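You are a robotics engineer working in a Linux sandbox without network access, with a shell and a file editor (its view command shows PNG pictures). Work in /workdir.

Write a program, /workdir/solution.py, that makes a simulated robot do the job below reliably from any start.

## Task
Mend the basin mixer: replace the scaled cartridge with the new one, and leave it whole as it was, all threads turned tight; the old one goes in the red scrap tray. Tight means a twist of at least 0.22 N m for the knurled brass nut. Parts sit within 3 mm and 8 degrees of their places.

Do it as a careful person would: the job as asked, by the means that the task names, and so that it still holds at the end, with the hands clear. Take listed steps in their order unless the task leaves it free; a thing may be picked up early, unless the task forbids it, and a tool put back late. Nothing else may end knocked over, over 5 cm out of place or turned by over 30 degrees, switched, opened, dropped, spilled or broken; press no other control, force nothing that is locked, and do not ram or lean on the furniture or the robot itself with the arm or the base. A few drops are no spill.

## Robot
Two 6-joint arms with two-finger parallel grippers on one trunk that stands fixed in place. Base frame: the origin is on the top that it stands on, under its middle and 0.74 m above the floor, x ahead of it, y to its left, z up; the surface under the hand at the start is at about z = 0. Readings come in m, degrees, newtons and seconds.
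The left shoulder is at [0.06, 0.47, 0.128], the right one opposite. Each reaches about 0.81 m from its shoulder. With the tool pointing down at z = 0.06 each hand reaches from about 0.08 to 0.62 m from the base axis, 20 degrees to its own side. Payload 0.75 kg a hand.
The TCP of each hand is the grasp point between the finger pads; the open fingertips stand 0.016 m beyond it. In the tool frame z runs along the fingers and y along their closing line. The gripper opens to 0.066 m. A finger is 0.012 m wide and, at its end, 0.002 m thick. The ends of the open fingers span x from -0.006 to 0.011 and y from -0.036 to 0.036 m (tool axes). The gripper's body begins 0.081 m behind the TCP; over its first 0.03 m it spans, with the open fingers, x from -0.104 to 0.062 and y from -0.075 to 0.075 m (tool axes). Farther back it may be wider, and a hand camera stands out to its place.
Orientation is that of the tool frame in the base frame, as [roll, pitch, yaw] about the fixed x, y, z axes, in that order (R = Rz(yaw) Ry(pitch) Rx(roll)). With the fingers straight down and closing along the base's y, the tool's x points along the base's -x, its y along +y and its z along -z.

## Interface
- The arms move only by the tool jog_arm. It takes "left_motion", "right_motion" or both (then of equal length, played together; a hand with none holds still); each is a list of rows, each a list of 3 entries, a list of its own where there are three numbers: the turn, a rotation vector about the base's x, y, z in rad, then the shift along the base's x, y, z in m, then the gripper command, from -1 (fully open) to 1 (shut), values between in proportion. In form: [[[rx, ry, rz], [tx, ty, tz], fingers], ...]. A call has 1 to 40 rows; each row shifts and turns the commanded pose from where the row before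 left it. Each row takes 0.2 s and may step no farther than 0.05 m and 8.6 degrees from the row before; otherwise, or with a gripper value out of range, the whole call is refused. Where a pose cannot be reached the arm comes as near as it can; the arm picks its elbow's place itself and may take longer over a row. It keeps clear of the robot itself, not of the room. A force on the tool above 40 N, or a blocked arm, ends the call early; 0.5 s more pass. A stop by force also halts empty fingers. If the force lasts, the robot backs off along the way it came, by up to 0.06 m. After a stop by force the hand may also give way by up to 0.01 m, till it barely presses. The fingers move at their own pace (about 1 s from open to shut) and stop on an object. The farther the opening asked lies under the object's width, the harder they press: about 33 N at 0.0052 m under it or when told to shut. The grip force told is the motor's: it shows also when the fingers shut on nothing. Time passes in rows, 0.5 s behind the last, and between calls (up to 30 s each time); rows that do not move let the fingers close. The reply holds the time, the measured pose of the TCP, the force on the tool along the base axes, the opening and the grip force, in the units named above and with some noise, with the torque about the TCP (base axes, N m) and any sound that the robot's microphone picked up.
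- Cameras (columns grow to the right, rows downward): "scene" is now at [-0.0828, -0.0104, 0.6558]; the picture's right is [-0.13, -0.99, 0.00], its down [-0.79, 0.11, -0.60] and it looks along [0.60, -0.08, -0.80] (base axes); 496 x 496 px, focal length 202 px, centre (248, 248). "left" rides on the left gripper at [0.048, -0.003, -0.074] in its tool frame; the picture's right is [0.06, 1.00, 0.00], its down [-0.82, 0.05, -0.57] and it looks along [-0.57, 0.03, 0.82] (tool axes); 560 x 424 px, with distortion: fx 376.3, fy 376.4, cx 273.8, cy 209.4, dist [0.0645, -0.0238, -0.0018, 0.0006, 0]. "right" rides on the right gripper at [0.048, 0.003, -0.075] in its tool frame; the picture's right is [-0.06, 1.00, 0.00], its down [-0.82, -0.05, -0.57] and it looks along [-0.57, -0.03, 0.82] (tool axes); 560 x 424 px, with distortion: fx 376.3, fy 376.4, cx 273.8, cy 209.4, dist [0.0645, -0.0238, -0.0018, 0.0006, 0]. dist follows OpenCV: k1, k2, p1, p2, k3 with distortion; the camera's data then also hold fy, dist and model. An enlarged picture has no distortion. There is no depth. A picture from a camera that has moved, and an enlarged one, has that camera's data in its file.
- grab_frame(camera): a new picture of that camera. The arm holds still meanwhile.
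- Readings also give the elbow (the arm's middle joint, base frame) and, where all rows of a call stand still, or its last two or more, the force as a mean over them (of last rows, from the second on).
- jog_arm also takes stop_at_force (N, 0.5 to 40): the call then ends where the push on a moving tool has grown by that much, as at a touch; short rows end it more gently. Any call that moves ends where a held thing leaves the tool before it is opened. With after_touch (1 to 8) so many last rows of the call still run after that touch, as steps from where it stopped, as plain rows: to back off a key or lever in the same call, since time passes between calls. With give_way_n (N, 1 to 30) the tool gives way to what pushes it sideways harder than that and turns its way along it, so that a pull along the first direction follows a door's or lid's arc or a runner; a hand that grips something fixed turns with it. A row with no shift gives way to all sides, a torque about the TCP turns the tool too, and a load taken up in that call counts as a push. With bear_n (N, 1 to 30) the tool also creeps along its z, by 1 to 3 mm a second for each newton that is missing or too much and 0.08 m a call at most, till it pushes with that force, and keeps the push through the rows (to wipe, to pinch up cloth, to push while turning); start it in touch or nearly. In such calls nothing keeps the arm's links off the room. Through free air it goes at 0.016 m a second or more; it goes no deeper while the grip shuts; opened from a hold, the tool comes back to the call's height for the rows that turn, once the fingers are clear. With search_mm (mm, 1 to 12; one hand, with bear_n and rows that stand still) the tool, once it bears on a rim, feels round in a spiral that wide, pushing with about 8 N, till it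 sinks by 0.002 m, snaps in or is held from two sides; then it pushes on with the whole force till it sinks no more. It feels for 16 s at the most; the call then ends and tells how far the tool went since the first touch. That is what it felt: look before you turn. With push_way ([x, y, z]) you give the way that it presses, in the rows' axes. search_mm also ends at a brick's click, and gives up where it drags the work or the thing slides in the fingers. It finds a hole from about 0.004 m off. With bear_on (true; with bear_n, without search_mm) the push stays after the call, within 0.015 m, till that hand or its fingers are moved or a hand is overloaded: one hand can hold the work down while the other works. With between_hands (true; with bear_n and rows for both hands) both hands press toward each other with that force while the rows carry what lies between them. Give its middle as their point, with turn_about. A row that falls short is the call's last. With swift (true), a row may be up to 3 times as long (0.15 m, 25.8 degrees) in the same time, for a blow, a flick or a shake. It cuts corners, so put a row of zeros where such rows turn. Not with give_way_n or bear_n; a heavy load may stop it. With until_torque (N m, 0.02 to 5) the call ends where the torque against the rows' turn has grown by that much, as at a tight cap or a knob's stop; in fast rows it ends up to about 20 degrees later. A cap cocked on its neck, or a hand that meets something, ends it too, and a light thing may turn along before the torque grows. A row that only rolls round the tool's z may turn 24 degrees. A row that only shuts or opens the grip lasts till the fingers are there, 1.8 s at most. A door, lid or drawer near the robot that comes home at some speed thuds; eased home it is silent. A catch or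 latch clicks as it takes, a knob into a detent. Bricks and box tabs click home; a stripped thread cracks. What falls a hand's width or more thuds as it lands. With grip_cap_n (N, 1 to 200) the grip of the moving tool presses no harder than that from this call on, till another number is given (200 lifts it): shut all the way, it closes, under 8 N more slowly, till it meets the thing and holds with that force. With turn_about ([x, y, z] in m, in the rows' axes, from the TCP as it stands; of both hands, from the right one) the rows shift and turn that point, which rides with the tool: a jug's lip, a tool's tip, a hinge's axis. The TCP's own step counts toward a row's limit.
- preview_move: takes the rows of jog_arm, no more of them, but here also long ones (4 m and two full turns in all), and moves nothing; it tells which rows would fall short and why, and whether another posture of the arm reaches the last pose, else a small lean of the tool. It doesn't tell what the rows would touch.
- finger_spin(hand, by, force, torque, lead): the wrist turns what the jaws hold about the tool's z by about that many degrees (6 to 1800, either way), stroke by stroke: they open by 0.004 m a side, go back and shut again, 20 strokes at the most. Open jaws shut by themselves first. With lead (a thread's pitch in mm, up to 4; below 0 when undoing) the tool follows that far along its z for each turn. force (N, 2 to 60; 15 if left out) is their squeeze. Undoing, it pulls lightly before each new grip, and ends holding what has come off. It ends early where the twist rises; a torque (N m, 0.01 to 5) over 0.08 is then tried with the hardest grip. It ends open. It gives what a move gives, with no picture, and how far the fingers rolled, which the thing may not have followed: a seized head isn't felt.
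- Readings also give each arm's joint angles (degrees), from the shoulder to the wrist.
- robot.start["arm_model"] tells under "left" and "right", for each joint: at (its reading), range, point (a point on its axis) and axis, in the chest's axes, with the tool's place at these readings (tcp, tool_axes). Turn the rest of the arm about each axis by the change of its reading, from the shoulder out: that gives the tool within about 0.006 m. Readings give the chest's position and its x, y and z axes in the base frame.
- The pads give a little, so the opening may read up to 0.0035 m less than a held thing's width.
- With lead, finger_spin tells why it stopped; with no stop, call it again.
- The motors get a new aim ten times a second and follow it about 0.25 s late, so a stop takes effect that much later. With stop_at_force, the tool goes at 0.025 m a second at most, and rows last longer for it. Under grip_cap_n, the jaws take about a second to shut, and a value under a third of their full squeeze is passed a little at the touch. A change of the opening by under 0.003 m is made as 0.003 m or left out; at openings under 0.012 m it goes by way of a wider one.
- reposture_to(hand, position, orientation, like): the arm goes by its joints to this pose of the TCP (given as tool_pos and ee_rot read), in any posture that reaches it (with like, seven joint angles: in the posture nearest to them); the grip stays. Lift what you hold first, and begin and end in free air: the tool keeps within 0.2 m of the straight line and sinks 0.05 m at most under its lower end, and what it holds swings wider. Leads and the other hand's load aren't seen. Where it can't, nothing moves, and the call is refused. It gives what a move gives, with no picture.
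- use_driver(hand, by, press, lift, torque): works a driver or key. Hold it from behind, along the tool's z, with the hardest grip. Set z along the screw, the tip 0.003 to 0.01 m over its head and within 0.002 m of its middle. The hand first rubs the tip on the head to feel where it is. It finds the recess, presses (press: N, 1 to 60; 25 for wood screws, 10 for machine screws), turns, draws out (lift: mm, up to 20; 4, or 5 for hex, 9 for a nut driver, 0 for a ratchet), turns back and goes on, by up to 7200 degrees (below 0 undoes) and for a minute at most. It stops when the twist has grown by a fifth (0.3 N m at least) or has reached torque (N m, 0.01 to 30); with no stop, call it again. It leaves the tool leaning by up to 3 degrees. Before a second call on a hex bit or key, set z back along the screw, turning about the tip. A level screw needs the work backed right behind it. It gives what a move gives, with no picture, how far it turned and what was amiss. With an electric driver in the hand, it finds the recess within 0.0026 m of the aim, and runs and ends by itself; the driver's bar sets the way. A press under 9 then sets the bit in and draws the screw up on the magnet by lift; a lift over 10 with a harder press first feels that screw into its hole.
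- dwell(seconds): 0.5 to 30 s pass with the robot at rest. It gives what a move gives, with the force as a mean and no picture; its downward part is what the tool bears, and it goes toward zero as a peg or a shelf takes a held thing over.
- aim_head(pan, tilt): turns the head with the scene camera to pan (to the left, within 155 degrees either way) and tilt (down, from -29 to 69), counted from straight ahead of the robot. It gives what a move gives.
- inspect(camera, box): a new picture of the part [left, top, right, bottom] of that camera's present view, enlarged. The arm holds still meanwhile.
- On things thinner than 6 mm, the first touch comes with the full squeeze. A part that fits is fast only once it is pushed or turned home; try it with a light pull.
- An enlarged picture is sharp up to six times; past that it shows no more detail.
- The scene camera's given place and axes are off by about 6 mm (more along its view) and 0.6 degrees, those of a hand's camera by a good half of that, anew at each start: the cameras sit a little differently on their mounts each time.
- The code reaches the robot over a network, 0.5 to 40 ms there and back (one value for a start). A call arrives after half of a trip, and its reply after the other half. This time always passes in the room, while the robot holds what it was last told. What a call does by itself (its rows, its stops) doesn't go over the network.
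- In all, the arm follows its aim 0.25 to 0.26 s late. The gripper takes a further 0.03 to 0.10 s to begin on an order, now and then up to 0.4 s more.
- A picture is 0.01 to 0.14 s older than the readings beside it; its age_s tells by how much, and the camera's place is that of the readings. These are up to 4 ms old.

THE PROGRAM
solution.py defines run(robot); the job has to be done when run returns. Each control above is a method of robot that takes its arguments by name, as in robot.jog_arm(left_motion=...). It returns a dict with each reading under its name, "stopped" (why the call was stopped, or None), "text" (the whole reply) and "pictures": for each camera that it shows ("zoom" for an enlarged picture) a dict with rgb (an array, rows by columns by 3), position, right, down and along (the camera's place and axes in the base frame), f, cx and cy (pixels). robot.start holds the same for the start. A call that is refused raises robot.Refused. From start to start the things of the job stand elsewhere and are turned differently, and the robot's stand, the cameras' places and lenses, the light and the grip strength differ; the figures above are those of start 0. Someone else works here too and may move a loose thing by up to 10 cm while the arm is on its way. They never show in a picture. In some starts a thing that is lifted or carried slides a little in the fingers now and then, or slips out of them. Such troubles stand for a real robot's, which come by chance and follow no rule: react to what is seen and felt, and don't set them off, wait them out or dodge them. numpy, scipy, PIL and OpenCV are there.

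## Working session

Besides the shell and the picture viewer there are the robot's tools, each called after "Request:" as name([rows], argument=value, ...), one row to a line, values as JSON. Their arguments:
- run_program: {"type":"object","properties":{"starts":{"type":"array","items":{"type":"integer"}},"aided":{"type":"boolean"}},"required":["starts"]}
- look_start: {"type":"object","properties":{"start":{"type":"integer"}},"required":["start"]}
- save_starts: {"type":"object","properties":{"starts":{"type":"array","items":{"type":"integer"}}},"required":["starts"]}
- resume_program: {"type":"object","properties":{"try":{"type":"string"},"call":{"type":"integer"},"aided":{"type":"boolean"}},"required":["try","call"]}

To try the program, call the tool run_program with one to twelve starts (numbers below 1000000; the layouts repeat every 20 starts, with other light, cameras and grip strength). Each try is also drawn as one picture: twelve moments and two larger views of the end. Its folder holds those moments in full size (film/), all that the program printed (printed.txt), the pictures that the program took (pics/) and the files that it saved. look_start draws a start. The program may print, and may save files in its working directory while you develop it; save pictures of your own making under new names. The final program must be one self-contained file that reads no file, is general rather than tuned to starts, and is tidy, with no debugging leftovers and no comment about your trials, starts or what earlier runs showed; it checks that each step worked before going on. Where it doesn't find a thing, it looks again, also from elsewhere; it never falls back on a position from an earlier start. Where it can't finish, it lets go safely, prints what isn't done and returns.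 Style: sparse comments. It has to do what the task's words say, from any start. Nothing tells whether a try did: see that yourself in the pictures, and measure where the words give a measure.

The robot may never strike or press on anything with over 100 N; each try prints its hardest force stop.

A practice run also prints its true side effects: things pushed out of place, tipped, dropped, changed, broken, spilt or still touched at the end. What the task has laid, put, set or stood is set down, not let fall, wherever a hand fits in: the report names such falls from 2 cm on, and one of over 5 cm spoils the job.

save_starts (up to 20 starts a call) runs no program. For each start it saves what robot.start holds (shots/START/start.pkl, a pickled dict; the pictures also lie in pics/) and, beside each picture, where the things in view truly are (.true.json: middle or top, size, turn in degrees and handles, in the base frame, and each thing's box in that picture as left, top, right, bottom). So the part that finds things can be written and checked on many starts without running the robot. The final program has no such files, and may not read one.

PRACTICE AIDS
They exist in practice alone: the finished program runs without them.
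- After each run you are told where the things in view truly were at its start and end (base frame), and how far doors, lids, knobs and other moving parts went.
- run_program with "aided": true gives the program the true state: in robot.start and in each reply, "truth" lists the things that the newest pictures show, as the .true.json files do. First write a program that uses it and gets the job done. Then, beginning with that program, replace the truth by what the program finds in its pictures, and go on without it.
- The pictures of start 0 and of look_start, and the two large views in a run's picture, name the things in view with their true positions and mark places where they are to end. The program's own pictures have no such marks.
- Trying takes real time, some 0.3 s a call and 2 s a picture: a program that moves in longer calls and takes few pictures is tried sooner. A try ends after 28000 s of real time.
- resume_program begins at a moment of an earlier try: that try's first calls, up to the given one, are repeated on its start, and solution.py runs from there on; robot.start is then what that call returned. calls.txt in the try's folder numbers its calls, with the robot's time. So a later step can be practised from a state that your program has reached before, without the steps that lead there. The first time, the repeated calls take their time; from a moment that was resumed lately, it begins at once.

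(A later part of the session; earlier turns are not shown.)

View /workdir/pics/m1.png

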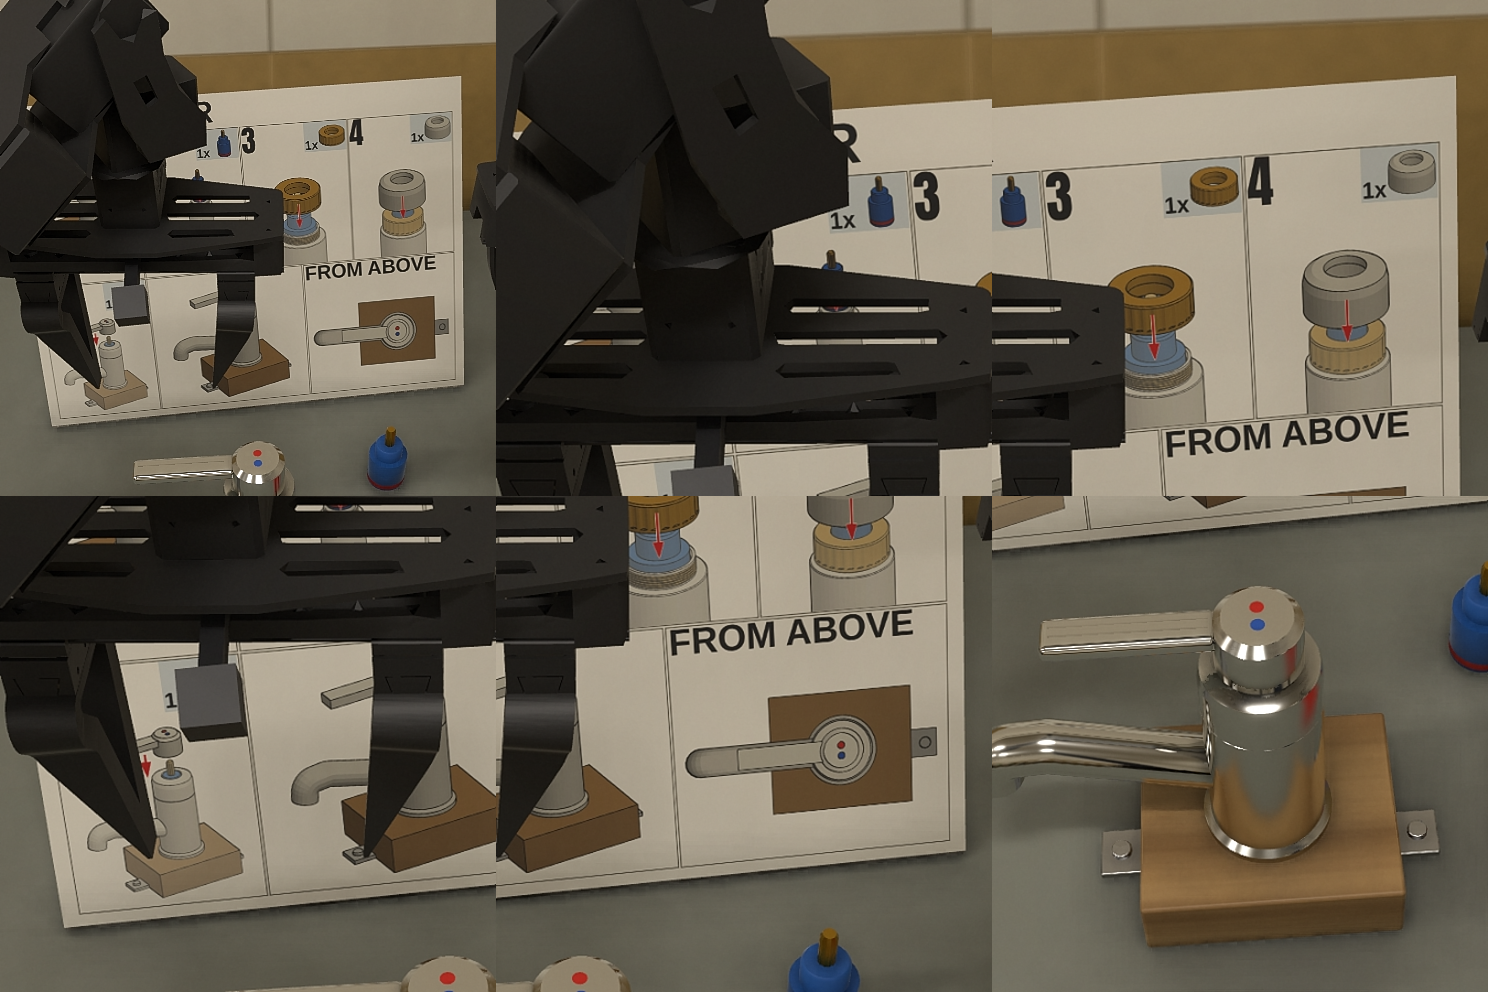

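```bash
cd /workdir; cat > solution.py <<'EOF'
import numpy as np
def run(robot):
    r=robot.jog_arm(left_motion=[[[0,0,0],[0,0.03,0],-1]]*12, right_motion=[[[0,0,0],[0,-0.02,0],-1]]*12)
    print(r['text']); print(r.keys(), r['pictures'].keys()); print(r['truth'])
    r = robot.inspect(camera="scene", box=[165,140,305,270])
    robot.inspect(camera="scene", box=[170,160,245,225])
    robot.inspect(camera="scene", box=[170,195,245,260])
    robot.inspect(camera="scene", box=[200,175,240,215])
    r=robot.inspect(camera="scene", box=[255,245,295,285])
    print(r)
EOF
```

```text
(no output)
```

Request:
run_program(starts=[14], aided=true)

```text
start 14: the program ran to its end; ended at 3 s after 6 calls; force stops 0; side effects: none; picture: runs/003_start14/film.png
truly, at the start (base frame, m): new cartridge middle [0.416, -0.12, 0.035], turned 13.0 degrees; chrome cover middle [0.305, 0.0, 0.138], turned -90.0 degrees; mixer lever middle [0.305, 0.034, 0.167], turned -90.0 degrees; red scrap tray top [0.277, -0.188, 0.004], turned -106.0 degrees; red scrap tray middle [0.277, -0.188, 0.014], turned -106.0 degrees; mixer leaflet middle [0.609, -0.002, 0.133], turned -87.0 degrees
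truly, at the end (base frame, m): new cartridge middle [0.416, -0.12, 0.035], turned 13.0 degrees; chrome cover middle [0.305, 0.0, 0.138], turned -90.0 degrees; mixer lever middle [0.305, 0.034, 0.167], turned -90.0 degrees; red scrap tray top [0.277, -0.188, 0.004], turned -106.0 degrees; red scrap tray middle [0.277, -0.188, 0.014], turned -106.0 degrees
{'name': 'mixer lever', 'centre': [0.305, 0.034, 0.167], 'size': [0.107, 0.038, 0.027], 'yaw': -90.0, 'tilt': 0, 'foot_top_z': [0.153, 0.18]}, {'name': 'red scrap tray', 'top': [0.277, -0.188, 0.004], 'size': [0.124, 0.094], 'yaw': -106.0}, {'name': 'red scrap tray', 'centre': [0.277, -0.188, 0.014], 'size': [0.13, 0.1, 0.028], 'yaw': -106.0, 'tilt': 0, 'foot_top_z': [0.0, 0.028]}]
{'stopped': None, 'text': '12.40 times; it has an f, cx and cy of its own', '12.40 times; it has an f, cx and cy of its own': '', 'truth': [{'name': 'new cartridge', 'centre': [0.416, -0.12, 0.035], 'size': [0.035, 0.035, 0.07], 'yaw': 13.0, 'tilt': 0, 'foot_top_z': [0.0, 0.07]}, {'name': 'chrome cover', 'centre': [0.305, 0.0, 0.138], 'size': [0.054, 0.054, 0.028], 'yaw': -90.0, 'tilt': 0, 'foot_top_z': [0.124, 0.152]}, {'name': 'mixer lever', 'centre': [0.305, 0.034, 0.167], 'size': [0.107, 0.038, 0.027], 'yaw': -90.0, 'tilt': 0, 'foot_top_z': [0.153, 0.18]}, {'name': 'red scrap tray', 'top': [0.277, -0.188, 0.004], 'size': [0.124, 0.094], 'yaw': -106.0}, {'name': 'red scrap tray', 'centre': [0.277, -0.188, 0.014], 'size': [0.13, 0.1, 0.028], 'yaw': -106.0, 'tilt': 0, 'foot_top_z': [0.0, 0.028]}], 'pictures': {'zoom': {'position': array([-0.0766, -0.006 ,  0.664 ]), 'right': array([-0.0716, -0.9974,  0.    ]), 'down': array([-0.7292,  0.0523, -0.6823]), 'along': array([ 0.6806, -0.0489, -0.731 ]), 'f': 3008.3, 'cx': -86.8, 'cy': 37.2, 'age_s':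 0.047, 'rgb': array([[[134, 126, 110],
        [132, 125, 109],
        [133, 124, 108],
        ...,
        [ 77,  75,  64],
        [ 77,  75,  64],
        [ 77,  75,  63]],

       [[132, 125, 109],
        [131, 123, 107],
        [132, 124, 108],
        ...,
        [ 78,  76,  65],
        [ 78,  75,  65],
        [ 78,  75,  64]],

       [[132, 124, 109],
        [131, 123, 108],
        [132, 124, 108],
        ...,
        [ 76,  74,  63],
        [ 77,  74,  64],
        [ 79,  76,  66]],

       ...,

       [[ 89,  67,  39],
        [ 89,  67,  39],
        [ 90,  67,  40],
        ...,
        [117,  35,  29],
        [114,  33,  27],
        [112,  32,  26]],

       [[ 90,  67,  40],
        [ 90,  67,  39],
        [ 91,  68,  40],
        ...,
        [127,  41,  34],
        [126,  40,  34],
        [124,  38,  32]],

       [[ 90,  67,  39],
        [ 91,  69,  40],
        [ 91,  68,  39],
        ...,
        [131,  45,  39],
        [131,  45,  38],
        [128,  42,  35]]], shape=(496, 496, 3), dtype=uint8)}}}
```

```bash
cd /workdir; head -c 2500 runs/003_start14/printed.txt; ls runs/003_start14/pics; cat > mont.py <<'EOF'
import sys,glob
from PIL import Image, ImageDraw
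def mont(fs,out,cols=3,size=None):
    ims=[Image.open(f).convert('RGB') for f in fs]
    if size: ims=[i.resize((size,int(i.height*size/i.width)),Image.LANCZOS) for i in ims]
    w=max(i.width for i in ims);h=max(i.height for i in ims)
    rows=(len(ims)+cols-1)//cols
    W=Image.new('RGB',(w*cols,h*rows))
    for k,(i,f) in enumerate(zip(ims,fs)):
        ImageDraw.Draw(i).text((3,3),'/'.join(f.split('/')[-3::2]) if 'runs' in f else f,fill=(255,255,0))
        W.paste(i,(w*(k%cols),h*(k//cols)))
    W.save(out)
if __name__=='__main__':
    out=sys.argv[1];cols=int(sys.argv[2]);size=int(sys.argv[3])
    mont(sys.argv[4:],out,cols,size or None)
EOF
python3 mont.py pics/m1.png 3 0 runs/003_start14/pics/*zoom.png runs/003_start14/film/11*
```

```text
clock: 3.0
left_tool_pos: [0.2851, 0.4133, 0.307]
left_ee_rot: [180.0, -0.6, 179.8]
left_wrist_force: [2.9, -1.0, 1.6]
left_wrist_torque: [0.03, -0.11, 0.0]
left_gripper_width: 0.0659
left_grasp_force: 0.1
left_joint angles: [14.0, -21.7, 0.0, 96.6, 0.2, 105.6, 13.8]
left_elbow: [0.006, 0.483, 0.429]
right_tool_pos: [0.2955, -0.438, 0.3047]
right_ee_rot: [179.9, -0.6, -180.0]
right_wrist_force: [3.9, 0.4, 1.6]
right_wrist_torque: [-0.02, -0.11, -0.03]
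right_gripper_width: 0.0659
right_grasp_force: 0.1
right_joint angles: [7.6, -20.8, 0.0, 96.3, 0.1, 105.1, 7.6]
right_elbow: [0.0099, -0.477, 0.4299]
left joints allow a turn about the tool's z of: [180.0, -160.0]
right joints allow a turn about the tool's z of: [160.0, -180.0]
chest position: [-0.0001, 0.0001, 0.128]
chest axes: [[1.0, 0.0, 0.0], [0.0, 1.0, 0.0], [0.0, 0.0, 1.0]]
head pan, tilt: [-4.1, 47.0]
dict_keys(['stopped', 'text', 'clock', 'left_tool_pos', 'left_ee_rot', 'left_wrist_force', 'left_wrist_torque', 'left_gripper_width', 'left_grasp_force', 'left_joint angles', 'left_elbow', 'right_tool_pos', 'right_ee_rot', 'right_wrist_force', 'right_wrist_torque', 'right_gripper_width', 'right_grasp_force', 'right_joint angles', 'right_elbow', "left joints allow a turn about the tool's z of", "right joints allow a turn about the tool's z of", 'chest position', 'chest axes', 'head pan, tilt', 'truth', 'pictures']) dict_keys([])
[{'name': 'new cartridge', 'centre': [0.416, -0.12, 0.035], 'size': [0.035, 0.035, 0.07], 'yaw': 13.0, 'tilt': 0, 'foot_top_z': [0.0, 0.07]}, {'name': 'chrome cover', 'centre': [0.305, 0.0, 0.138], 'size': [0.054, 0.054, 0.028], 'yaw': -90.0, 'tilt': 0, 'foot_top_z': [0.124, 0.152]}, {'name': 'mixer lever', 'centre': [0.305, 0.034, 0.167], 'size': [0.107, 0.038, 0.027], 'yaw': -90.0, 'tilt': 0, 'foot_top_z': [0.153, 0.18]}, {'name': 'red scrap tray', 'top': [0.277, -0.188, 0.004], 'size': [0.124, 0.094], 'yaw': -106.0}, {'name': 'red scrap tray', 'centre': [0.277, -0.188, 0.014], 'size': [0.13, 0.1, 0.028], 'yaw': -106.0, 'tilt': 0, 'foot_top_z': [0.0, 0.028]}]
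{'stopped': None, 'text': '12.40 times; it has an f, cx and cy of its own', '12.40 times; it has an f, cx and cy of its own': '', 'truth': [{'name': 'new cartridge', 'centre': [0.416, -0.12, 0.035], 'size': [0.035, 0.035, 0.07], 'yaw': 13.0, 'tilt': 0, 'foot_top_z': [0.0, 0.07]}, {'name': 'chrome cover', 'centre': [0.305, 0.0, 0.138], 'size': [0.054, 0.054, 0.028], 'yaw': -90.0, 'tilt': 0, 'foot_top_z': [0.124, 0.152]}, {'n000_left.json
000_left.png
000_right.json
000_right.png
000_scene.json
000_scene.png
002_zoom.json
002_zoom.png
003_zoom.json
003_zoom.png
004_zoom.json
004_zoom.png
005_zoom.json
005_zoom.png
006_zoom.json
006_zoom.png
```

View /workdir/pics/m1.png

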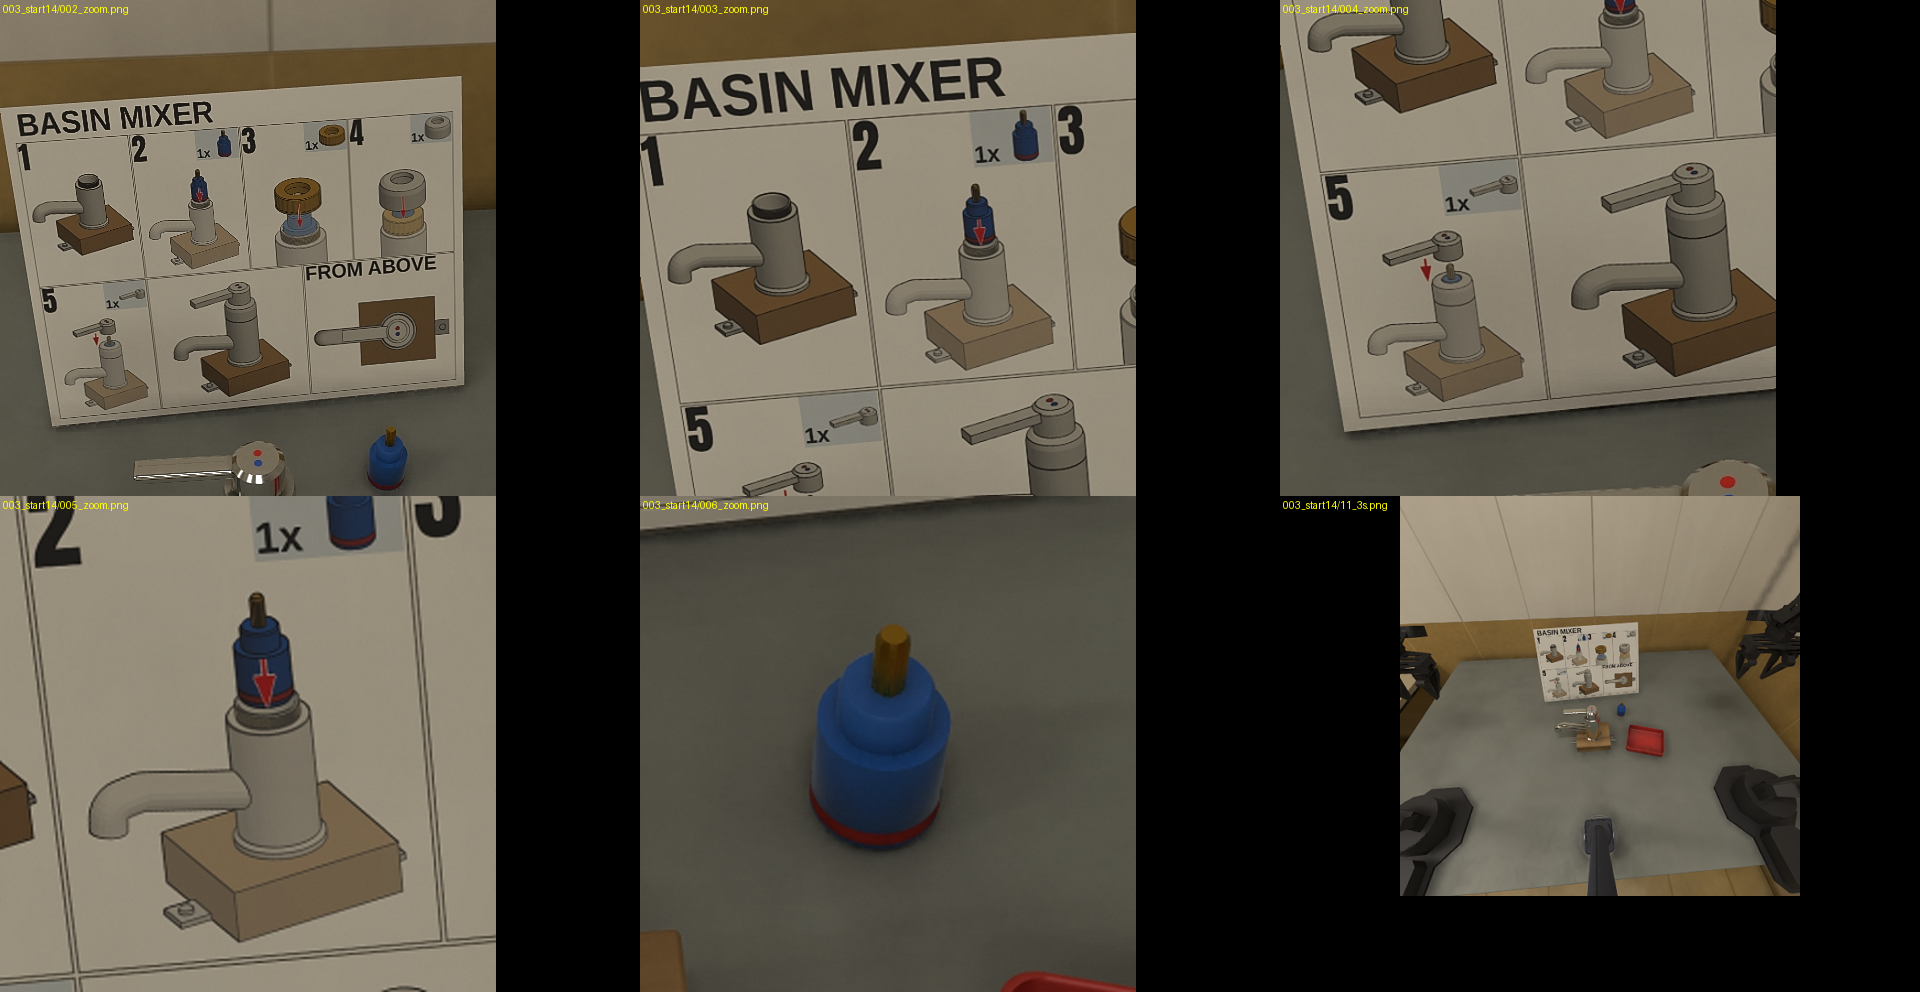

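View /workdir/runs/003_start14/film.png

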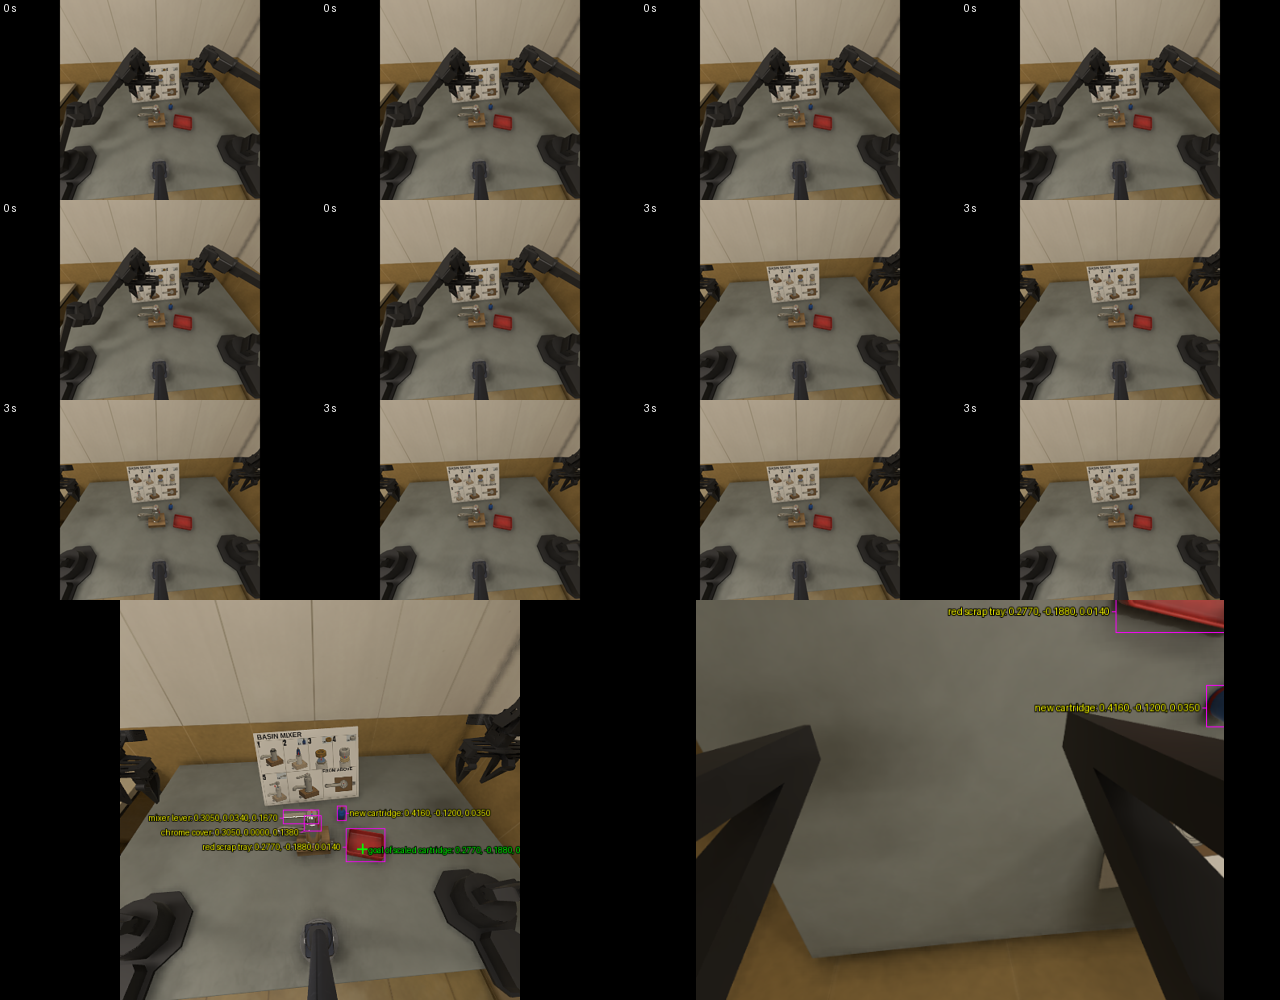

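```bash
cd /workdir; python3 mont.py pics/m1.png 5 380 $(for i in $(seq 0 19); do echo shots/$i/pics/000_scene.png; done); python3 mont.py pics/m2.png 5 380 $(for i in $(seq 0 19); do echo shots/$i/pics/000_left.png; done); for i in $(seq 0 19); do python3 -c "
import json
for c in ['scene','left','right']:
    d=json.load(open('shots/$i/pics/000_%s.json'%c)); print($i,c,d['f'],d['cx'],d['cy'],d.get('dist'),end=' | ')
print()"; done
```

```text
0 scene 201.6 248.0 248.0 None | 0 left 376.3 273.8 209.4 [0.0645, -0.0238, -0.0018, 0.0006, 0] | 0 right 376.3 273.8 209.4 [0.0645, -0.0238, -0.0018, 0.0006, 0] | 
1 scene 189.5 248.0 248.0 None | 1 left 376.3 273.8 209.4 [0.0645, -0.0238, -0.0018, 0.0006, 0] | 1 right 376.3 273.8 209.4 [0.0645, -0.0238, -0.0018, 0.0006, 0] | 
2 scene 191.9 248.0 248.0 None | 2 left 376.3 273.8 209.4 [0.0645, -0.0238, -0.0018, 0.0006, 0] | 2 right 376.3 273.8 209.4 [0.0645, -0.0238, -0.0018, 0.0006, 0] | 
3 scene 233.9 248.0 248.0 None | 3 left 376.3 273.8 209.4 [0.0645, -0.0238, -0.0018, 0.0006, 0] | 3 right 376.3 273.8 209.4 [0.0645, -0.0238, -0.0018, 0.0006, 0] | 
4 scene 212.3 248.0 248.0 None | 4 left 376.3 273.8 209.4 [0.0645, -0.0238, -0.0018, 0.0006, 0] | 4 right 376.3 273.8 209.4 [0.0645, -0.0238, -0.0018, 0.0006, 0] | 
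5 scene 201.2 248.0 248.0 None | 5 left 376.3 273.8 209.4 [0.0645, -0.0238, -0.0018, 0.0006, 0] | 5 right 376.3 273.8 209.4 [0.0645, -0.0238, -0.0018, 0.0006, 0] | 
6 scene 247.7 248.0 248.0 None | 6 left 376.3 273.8 209.4 [0.0645, -0.0238, -0.0018, 0.0006, 0] | 6 right 376.3 273.8 209.4 [0.0645, -0.0238, -0.0018, 0.0006, 0] | 
7 scene 237.5 248.0 248.0 None | 7 left 376.3 273.8 209.4 [0.0645, -0.0238, -0.0018, 0.0006, 0] | 7 right 376.3 273.8 209.4 [0.0645, -0.0238, -0.0018, 0.0006, 0] | 
8 scene 194.2 248.0 248.0 None | 8 left 376.3 273.8 209.4 [0.0645, -0.0238, -0.0018, 0.0006, 0] | 8 right 376.3 273.8 209.4 [0.0645, -0.0238, -0.0018, 0.0006, 0] | 
9 scene 189.8 248.0 248.0 None | 9 left 376.3 273.8 209.4 [0.0645, -0.0238, -0.0018, 0.0006, 0] | 9 right 376.3 273.8 209.4 [0.0645, -0.0238, -0.0018, 0.0006, 0] | 
10 scene 226.3 248.0 248.0 None | 10 left 376.3 273.8 209.4 [0.0645, -0.0238, -0.0018, 0.0006, 0] | 10 right 376.3 273.8 209.4 [0.0645, -0.0238, -0.0018, 0.0006, 0] | 
11 scene 245.4 248.0 248.0 None | 11 left 376.3 273.8 209.4 [0.0645, -0.0238, -0.0018, 0.0006, 0] | 11 right 376.3 273.8 209.4 [0.0645, -0.0238, -0.0018, 0.0006, 0] | 
12 scene 217.8 248.0 248.0 None | 12 left 376.3 273.8 209.4 [0.0645, -0.0238, -0.0018, 0.0006, 0] | 12 right 376.3 273.8 209.4 [0.0645, -0.0238, -0.0018, 0.0006, 0] | 
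13 scene 209.6 248.0 248.0 None | 13 left 376.3 273.8 209.4 [0.0645, -0.0238, -0.0018, 0.0006, 0] | 13 right 376.3 273.8 209.4 [0.0645, -0.0238, -0.0018, 0.0006, 0] | 
14 scene 242.6 248.0 248.0 None | 14 left 376.3 273.8 209.4 [0.0645, -0.0238, -0.0018, 0.0006, 0] | 14 right 376.3 273.8 209.4 [0.0645, -0.0238, -0.0018, 0.0006, 0] | 
15 scene 208.3 248.0 248.0 None | 15 left 376.3 273.8 209.4 [0.0645, -0.0238, -0.0018, 0.0006, 0] | 15 right 376.3 273.8 209.4 [0.0645, -0.0238, -0.0018, 0.0006, 0] | 
16 scene 203.0 248.0 248.0 None | 16 left 376.3 273.8 209.4 [0.0645, -0.0238, -0.0018, 0.0006, 0] | 16 right 376.3 273.8 209.4 [0.0645, -0.0238, -0.0018, 0.0006, 0] | 
17 scene 198.0 248.0 248.0 None | 17 left 376.3 273.8 209.4 [0.0645, -0.0238, -0.0018, 0.0006, 0] | 17 right 376.3 273.8 209.4 [0.0645, -0.0238, -0.0018, 0.0006, 0] | 
18 scene 235.9 248.0 248.0 None | 18 left 376.3 273.8 209.4 [0.0645, -0.0238, -0.0018, 0.0006, 0] | 18 right 376.3 273.8 209.4 [0.0645, -0.0238, -0.0018, 0.0006, 0] | 
19 scene 253.2 248.0 248.0 None | 19 left 376.3 273.8 209.4 [0.0645, -0.0238, -0.0018, 0.0006, 0] | 19 right 376.3 273.8 209.4 [0.0645, -0.0238, -0.0018, 0.0006, 0] | 
```

View /workdir/pics/m1.png

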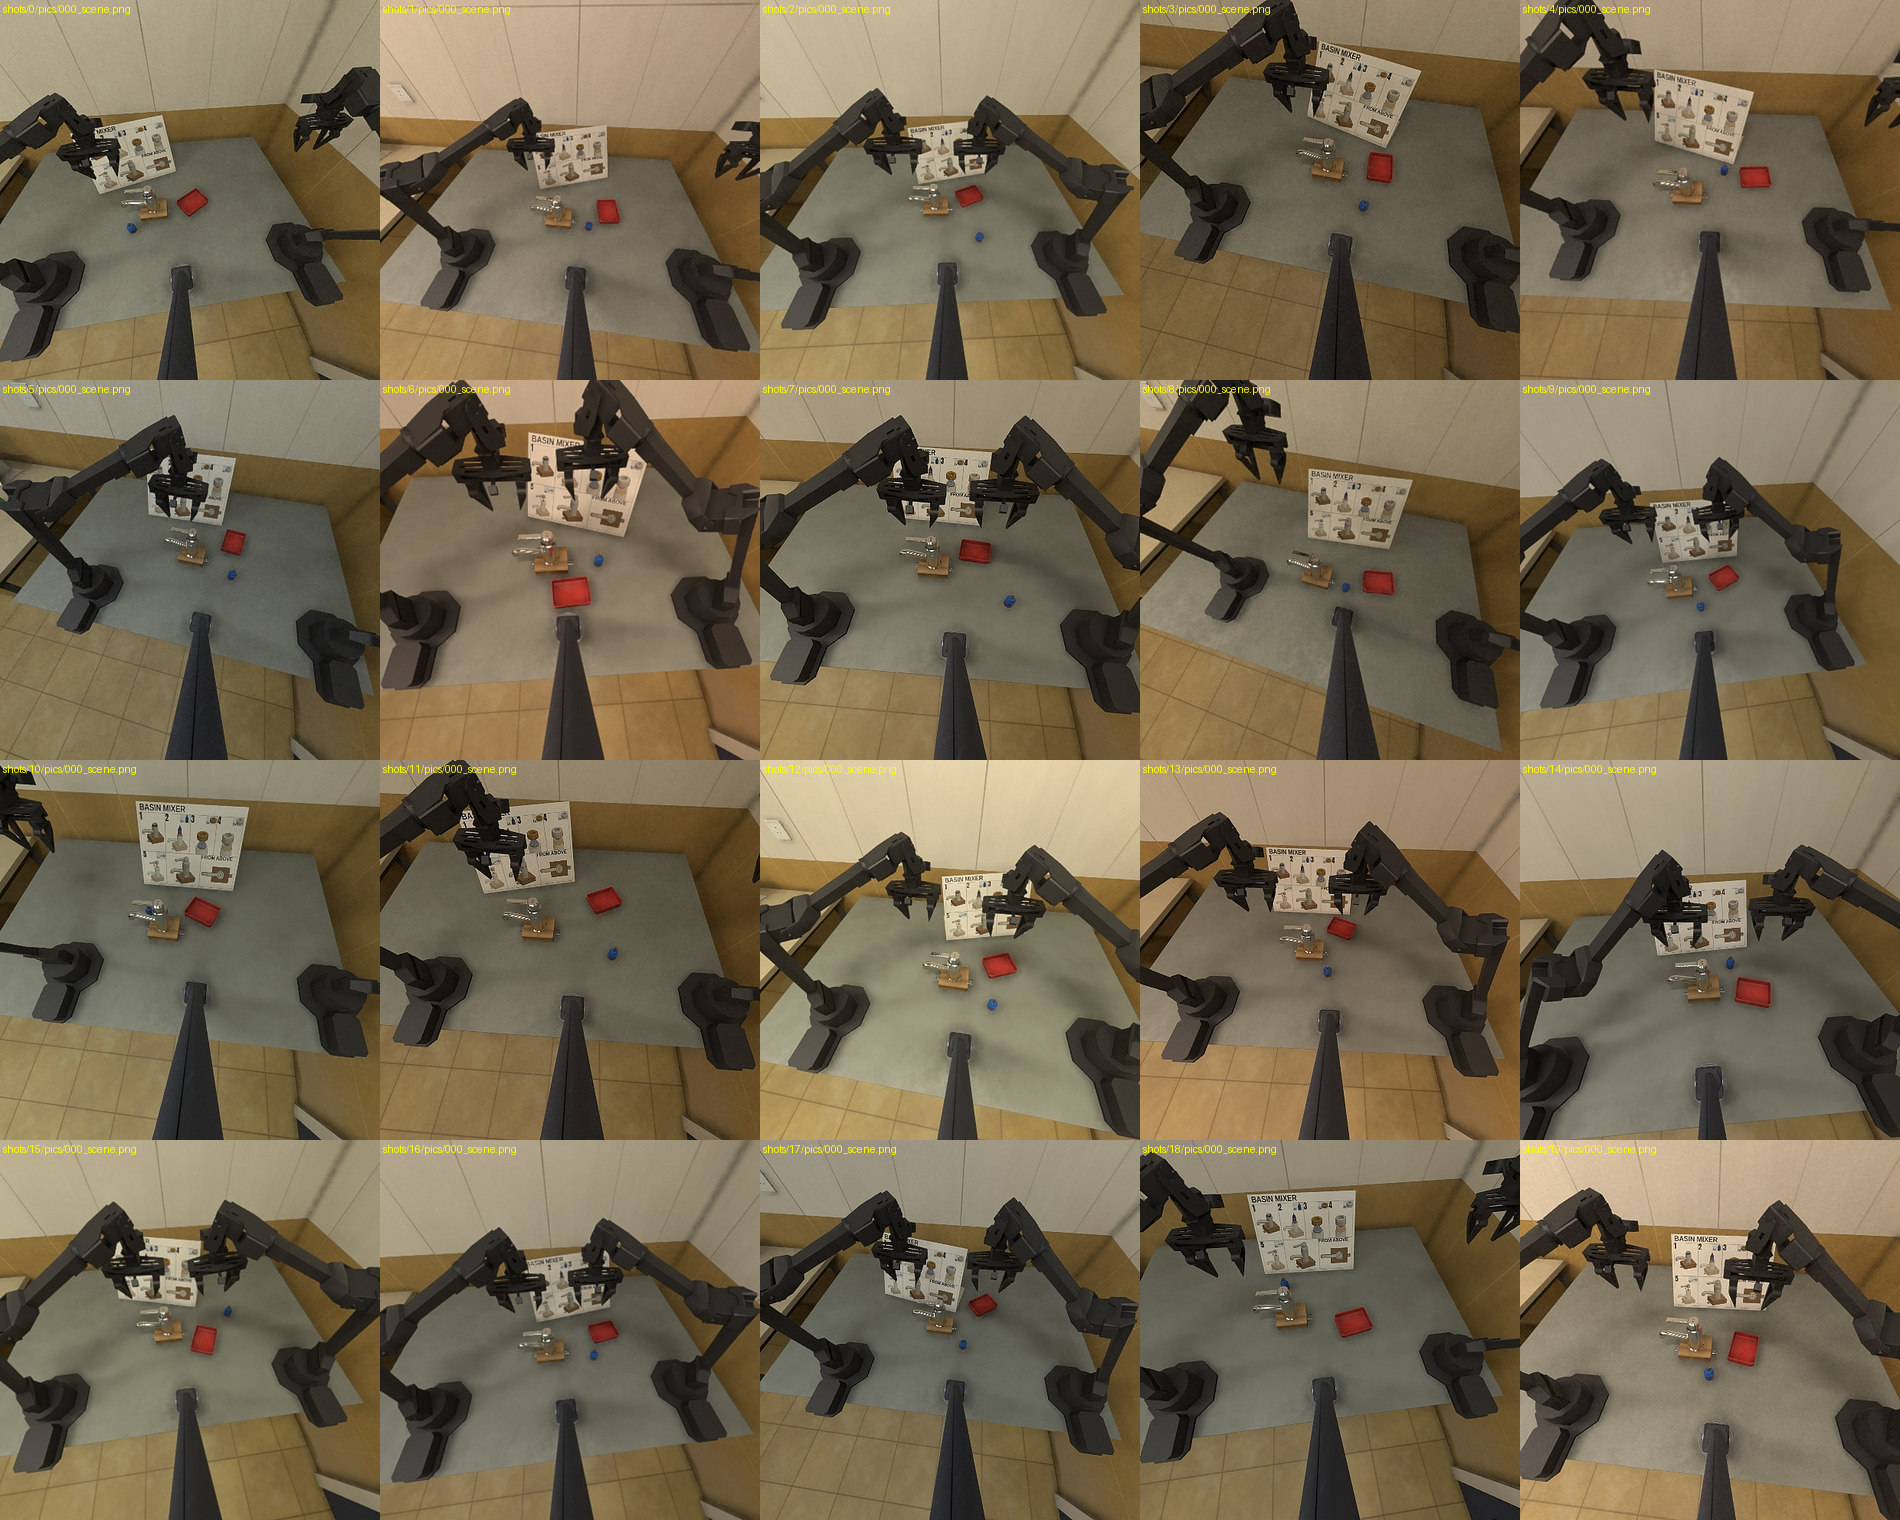

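View /workdir/pics/m2.png

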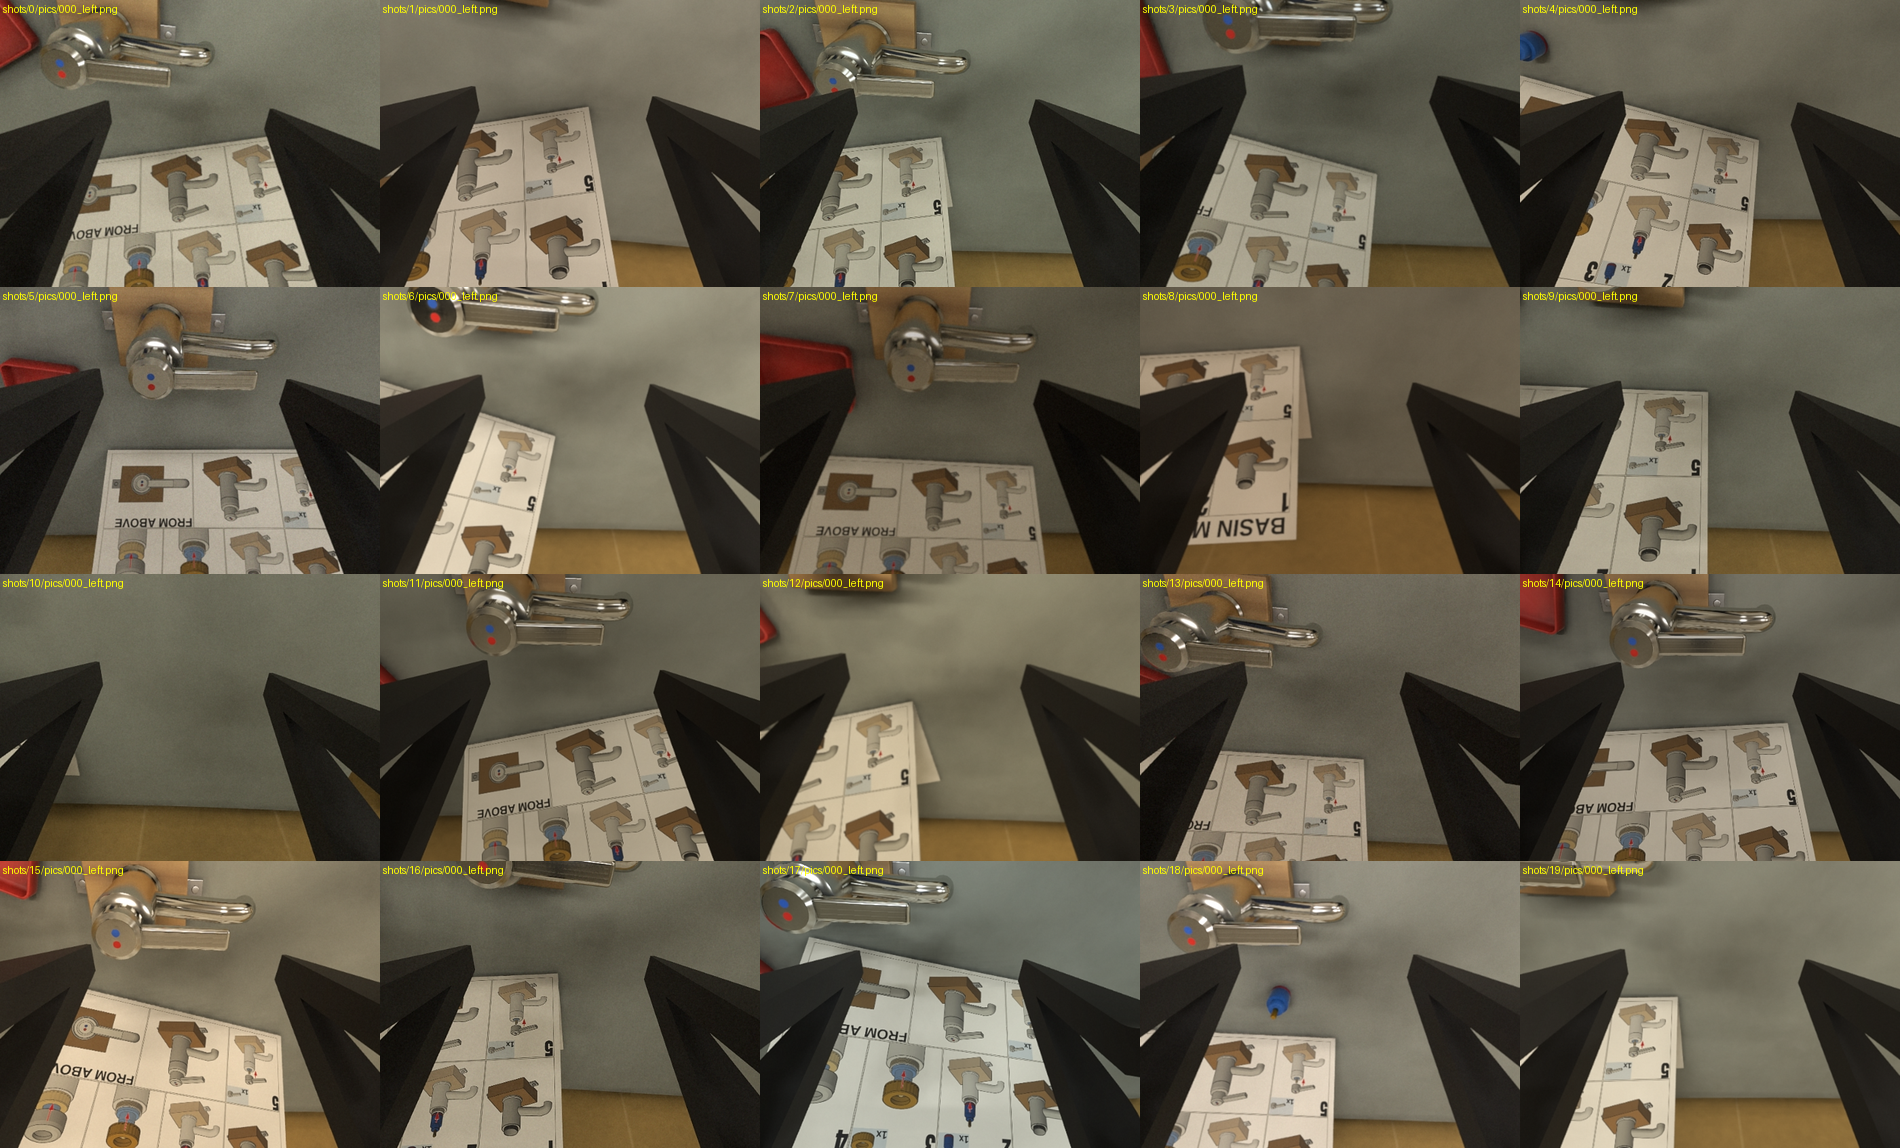

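```bash
mkdir -p /workdir/dev; cd /workdir; cat > dev/base0.py <<'EOF'
import numpy as np, pickle
from scipy.spatial.transform import Rotation as Rot
np.set_printoptions(precision=4, suppress=True, linewidth=200)
DOWN=np.diag([-1.,1.,-1.])
def Rz(a): return Rot.from_euler('z',a,degrees=True).as_matrix()
def Ry(a): return Rot.from_euler('y',a,degrees=True).as_matrix()
def Rx(a): return Rot.from_euler('x',a,degrees=True).as_matrix()
class B:
    def __init__(s,robot):
        s.r=robot; s.last=robot.start; s.log=[]; s.n=0
        s.grip={h:(-1 if s.last[h+'_grasp_force']<3 else 1) for h in('left','right')}
        s.add('start',{},robot.start)
    def add(s,name,kw,r):
        q={k:v for k,v in r.items() if k!='pictures'}
        q['pictures']={c:{k:v for k,v in p.items() if k!='rgb'} for c,p in r.get('pictures',{}).items()}
        s.log.append((s.n,name,kw,q))
    def call(s,name,**kw):
        r=getattr(s.r,name)(**kw); s.n+=1
        s.add(name,kw,r)
        if 'left_tool_pos' in r: s.last=r
        return r
    def save(s): pickle.dump(s.log,open('log.pkl','wb'))
    def pos(s,h='left'): return np.array(s.last[h+'_tool_pos'])
    def rot(s,h='left'): return Rot.from_euler('xyz',s.last[h+'_ee_rot'],degrees=True).as_matrix()
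    def rel(s,d,w=(0,0,0),h='left',v=0.025,n=None,still=0,**kw):
        d=np.array(d,float);w=np.array(w,float)
        n=n or int(max(1,np.ceil(np.linalg.norm(d)/v),np.ceil(np.linalg.norm(w)/0.13)))
        rows=[[list(w/n),list(d/n),s.grip[h]]]*n+[[[0,0,0],[0,0,0],s.grip[h]]]*still
        for i in range(0,len(rows),40):
            r=s.call('jog_arm',**{h+'_motion':rows[i:i+40]},**kw)
            if r['stopped']: break
        return r
    def goto(s,p,R,h='left',it=2,**kw):
        for i in range(it):
            r=s.rel(np.array(p)-s.pos(h),Rot.from_matrix(R@s.rot(h).T).as_rotvec(),h,**kw)
        return r
    def fingers(s,g,h='left',n=2,**kw):
        s.grip[h]=g
        return s.rel([0,0,0],h=h,n=n,**kw)
    def show(s,tag='',h='left'):
        r=s.last
        extra=[l for l in r['text'].split('\n') if not l.startswith(('clock','left_','right_','chest','head','left joints','right joints'))]
        print(s.n,tag,'t',r['clock'],r[h+'_tool_pos'],r[h+'_ee_rot'],'F',r[h+'_wrist_force'],'T',r[h+'_wrist_torque'],'w',r[h+'_gripper_width'],r[h+'_grasp_force'],r['stopped'] or '',extra or '')
    def truth(s,name,r=None):
        for t in (r or s.r.start)['truth']:
            if t['name']==name and 'centre' in t: return t
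EOF
cat > dev/e1.py <<'EOF'
def run(robot):
    b=B(robot)
    m=np.array(b.truth('chrome cover')['centre']); m[2]=0
    b.show('start')
    for i in range(3): b.rel([0,0,0]); b.show('zero')
    b.goto(m+[0,0,0.24],DOWN,it=1); b.show('goto')
    b.rel([0,0,0],n=3); b.show('zero')
    for ax in range(3):
        for sg in [1]*6+[-1]*8+[1]*2:
            d=np.zeros(3); d[ax]=0.001*sg
            b.rel(d); b.show(f'{ax} {sg}')
    b.goto(m+[0,0,0.24],DOWN); b.show('goto')
    r=b.call('grab_frame',camera='left'); print(r['text'])
    b.call('inspect',camera='left',box=[0,0,560,424])
    b.goto(m+[-0.06,0,0.24],DOWN); b.show('goto')
    b.call('inspect',camera='left',box=[0,0,560,424])
    b.goto(m+[0,0,0.22],Rz(90)@DOWN); b.show('goto')
    b.call('inspect',camera='left',box=[0,0,560,424])
    b.goto(m+[0,0,0.22],Rz(0)@DOWN); b.show('goto')
    b.goto(m+[0,0,0.22],Rz(-90)@DOWN); b.show('goto')
    b.call('inspect',camera='left',box=[0,0,560,424])
    b.fingers(1); b.show('shut')
    b.call('inspect',camera='left',box=[0,0,560,424])
    b.save()
EOF
cat dev/base0.py dev/e1.py > solution.py
```

```text
(no output)
```

Request:
run_program(starts=[0], aided=true)

```text
start 0: the program ran to its end; ended at 56 s after 70 calls; force stops 0; side effects: none; picture: runs/004_start0/film.png
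truly, at the start (base frame, m): new cartridge middle [0.222, 0.197, 0.035], turned 33.0 degrees; chrome cover middle [0.305, 0.1, 0.138], turned -90.0 degrees; mixer lever middle [0.305, 0.135, 0.167], turned -90.0 degrees; red scrap tray top [0.325, -0.084, 0.004], turned 122.0 degrees; mixer leaflet middle [0.592, 0.207, 0.133], turned -75.0 degrees; red scrap tray middle [0.325, -0.084, 0.014], turned 122.0 degrees
truly, at the end (base frame, m): new cartridge middle [0.222, 0.197, 0.035], turned 33.0 degrees; chrome cover middle [0.305, 0.1, 0.138], turned -90.0 degrees; mixer lever middle [0.305, 0.135, 0.167], turned -90.0 degrees; red scrap tray top [0.325, -0.084, 0.004], turned 122.0 degrees; red scrap tray middle [0.325, -0.084, 0.014], turned 122.0 degrees; mixer leaflet middle [0.592, 0.207, 0.133], turned -75.0 degrees
79.9] F [-0.1, 1.5, -0.5] T [-0.07, -0.03, -0.01] w 0.0659 0.1  
39 2 1 t 29.5 [0.3037, 0.1006, 0.2381] [179.6, 0.0, 179.9] F [-1.5, 2.6, -1.9] T [-0.08, -0.04, -0.03] w 0.0659 0.1  
40 2 1 t 30.2 [0.3035, 0.101, 0.2387] [179.5, -0.1, 179.9] F [-2.8, 4.6, -3.0] T [-0.08, -0.08, -0.01] w 0.0659 0.1  
41 2 1 t 30.9 [0.3035, 0.1012, 0.2389] [179.4, -0.1, 179.9] F [-2.8, 3.1, -2.2] T [-0.09, -0.03, -0.04] w 0.0659 0.1  
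42 2 1 t 31.7 [0.3036, 0.101, 0.2418] [179.6, 0.0, 179.9] F [-2.5, 4.0, -3.1] T [-0.1, -0.05, 0.01] w 0.0659 0.1  
43 2 1 t 32.4 [0.3035, 0.1011, 0.242] [179.5, 0.0, 179.9] F [-1.9, 3.3, -3.3] T [-0.14, -0.01, -0.05] w 0.0659 0.1  
44 2 -1 t 33.1 [0.3035, 0.1011, 0.2421] [179.6, 0.0, 179.9] F [-2.9, 3.5, -2.4] T [0.0, -0.01, 0.01] w 0.0659 0.1  
45 2 -1 t 33.8 [0.3036, 0.101, 0.2421] [179.6, 0.0, 179.9] F [-1.0, 1.6, -0.7] T [0.04, 0.06, 0.0] w 0.0659 0.0  
46 2 -1 t 34.5 [0.3043, 0.1003, 0.2423] [179.8, 0.1, 179.9] F [1.3, -1.6, 2.8] T [0.05, 0.07, 0.0] w 0.0659 0.1  
47 2 -1 t 35.3 [0.3046, 0.0998, 0.242] [179.9, 0.2, 179.9] F [2.0, -2.3, 2.5] T [0.12, 0.08, -0.01] w 0.0659 0.1  
48 2 -1 t 36.0 [0.3046, 0.0996, 0.2399] [179.9, 0.2, 179.9] F [1.4, -2.9, 2.0] T [0.1, 0.12, 0.0] w 0.0659 0.0  
49 2 -1 t 36.7 [0.3046, 0.0997, 0.2387] [179.8, 0.2, 179.9] F [1.0, -2.5, 2.4] T [0.07, 0.07, 0.02] w 0.0659 0.1  
50 2 -1 t 37.4 [0.3046, 0.0997, 0.2372] [179.8, 0.1, 179.9] F [2.2, -2.6, 2.6] T [0.04, 0.1, 0.02] w 0.0659 0.0  
51 2 -1 t 38.1 [0.3046, 0.0998, 0.2371] [179.8, 0.1, 179.9] F [-0.8, 0.8, 0.9] T [0.07, 0.03, -0.01] w 0.0659 0.0  
52 2 1 t 38.9 [0.3046, 0.0997, 0.2371] [179.8, 0.1, 179.9] F [-0.6, 2.3, -0.6] T [-0.02, 0.0, 0.06] w 0.0659 0.0  
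53 2 1 t 39.6 [0.3044, 0.1, 0.2371] [179.7, 0.1, 179.9] F [-2.0, 3.3, -3.0] T [-0.14, -0.05, -0.05] w 0.0659 0.1  
55 goto t 41.0 [0.3052, 0.101, 0.2397] [179.8, 0.0, -180.0] F [-0.5, 2.3, -1.9] T [0.02, 0.08, -0.01] w 0.0659 0.1  
taken
59 goto t 42.9 [0.2453, 0.1001, 0.241] [179.9, 0.0, -180.0] F [3.3, -5.3, 2.6] T [0.09, 0.06, -0.01] w 0.0659 0.1  
62 goto t 46.8 [0.3063, 0.1008, 0.2199] [-179.7, 0.4, -89.6] F [-1.8, 2.7, -1.4] T [0.1, 0.06, -0.01] w 0.0659 0.0  
65 goto t 50.6 [0.3073, 0.0973, 0.2133] [179.7, -0.7, -180.0] F [3.5, -6.1, 2.2] T [0.1, 0.1, 0.0] w 0.0659 0.1  
67 goto t 54.7 [0.3066, 0.0984, 0.2204] [-179.6, 0.1, 89.8] F [4.3, -5.6, 2.4] T [0.07, 0.13, -0.02] w 0.0659 0.1  
69 shut t 56.4 [0.3071, 0.0989, 0.2202] [179.9, 0.0, 89.8] F [1.5, -2.0, -0.3] T [-0.11, -0.01, 0.01] w 0.0 25.3
```

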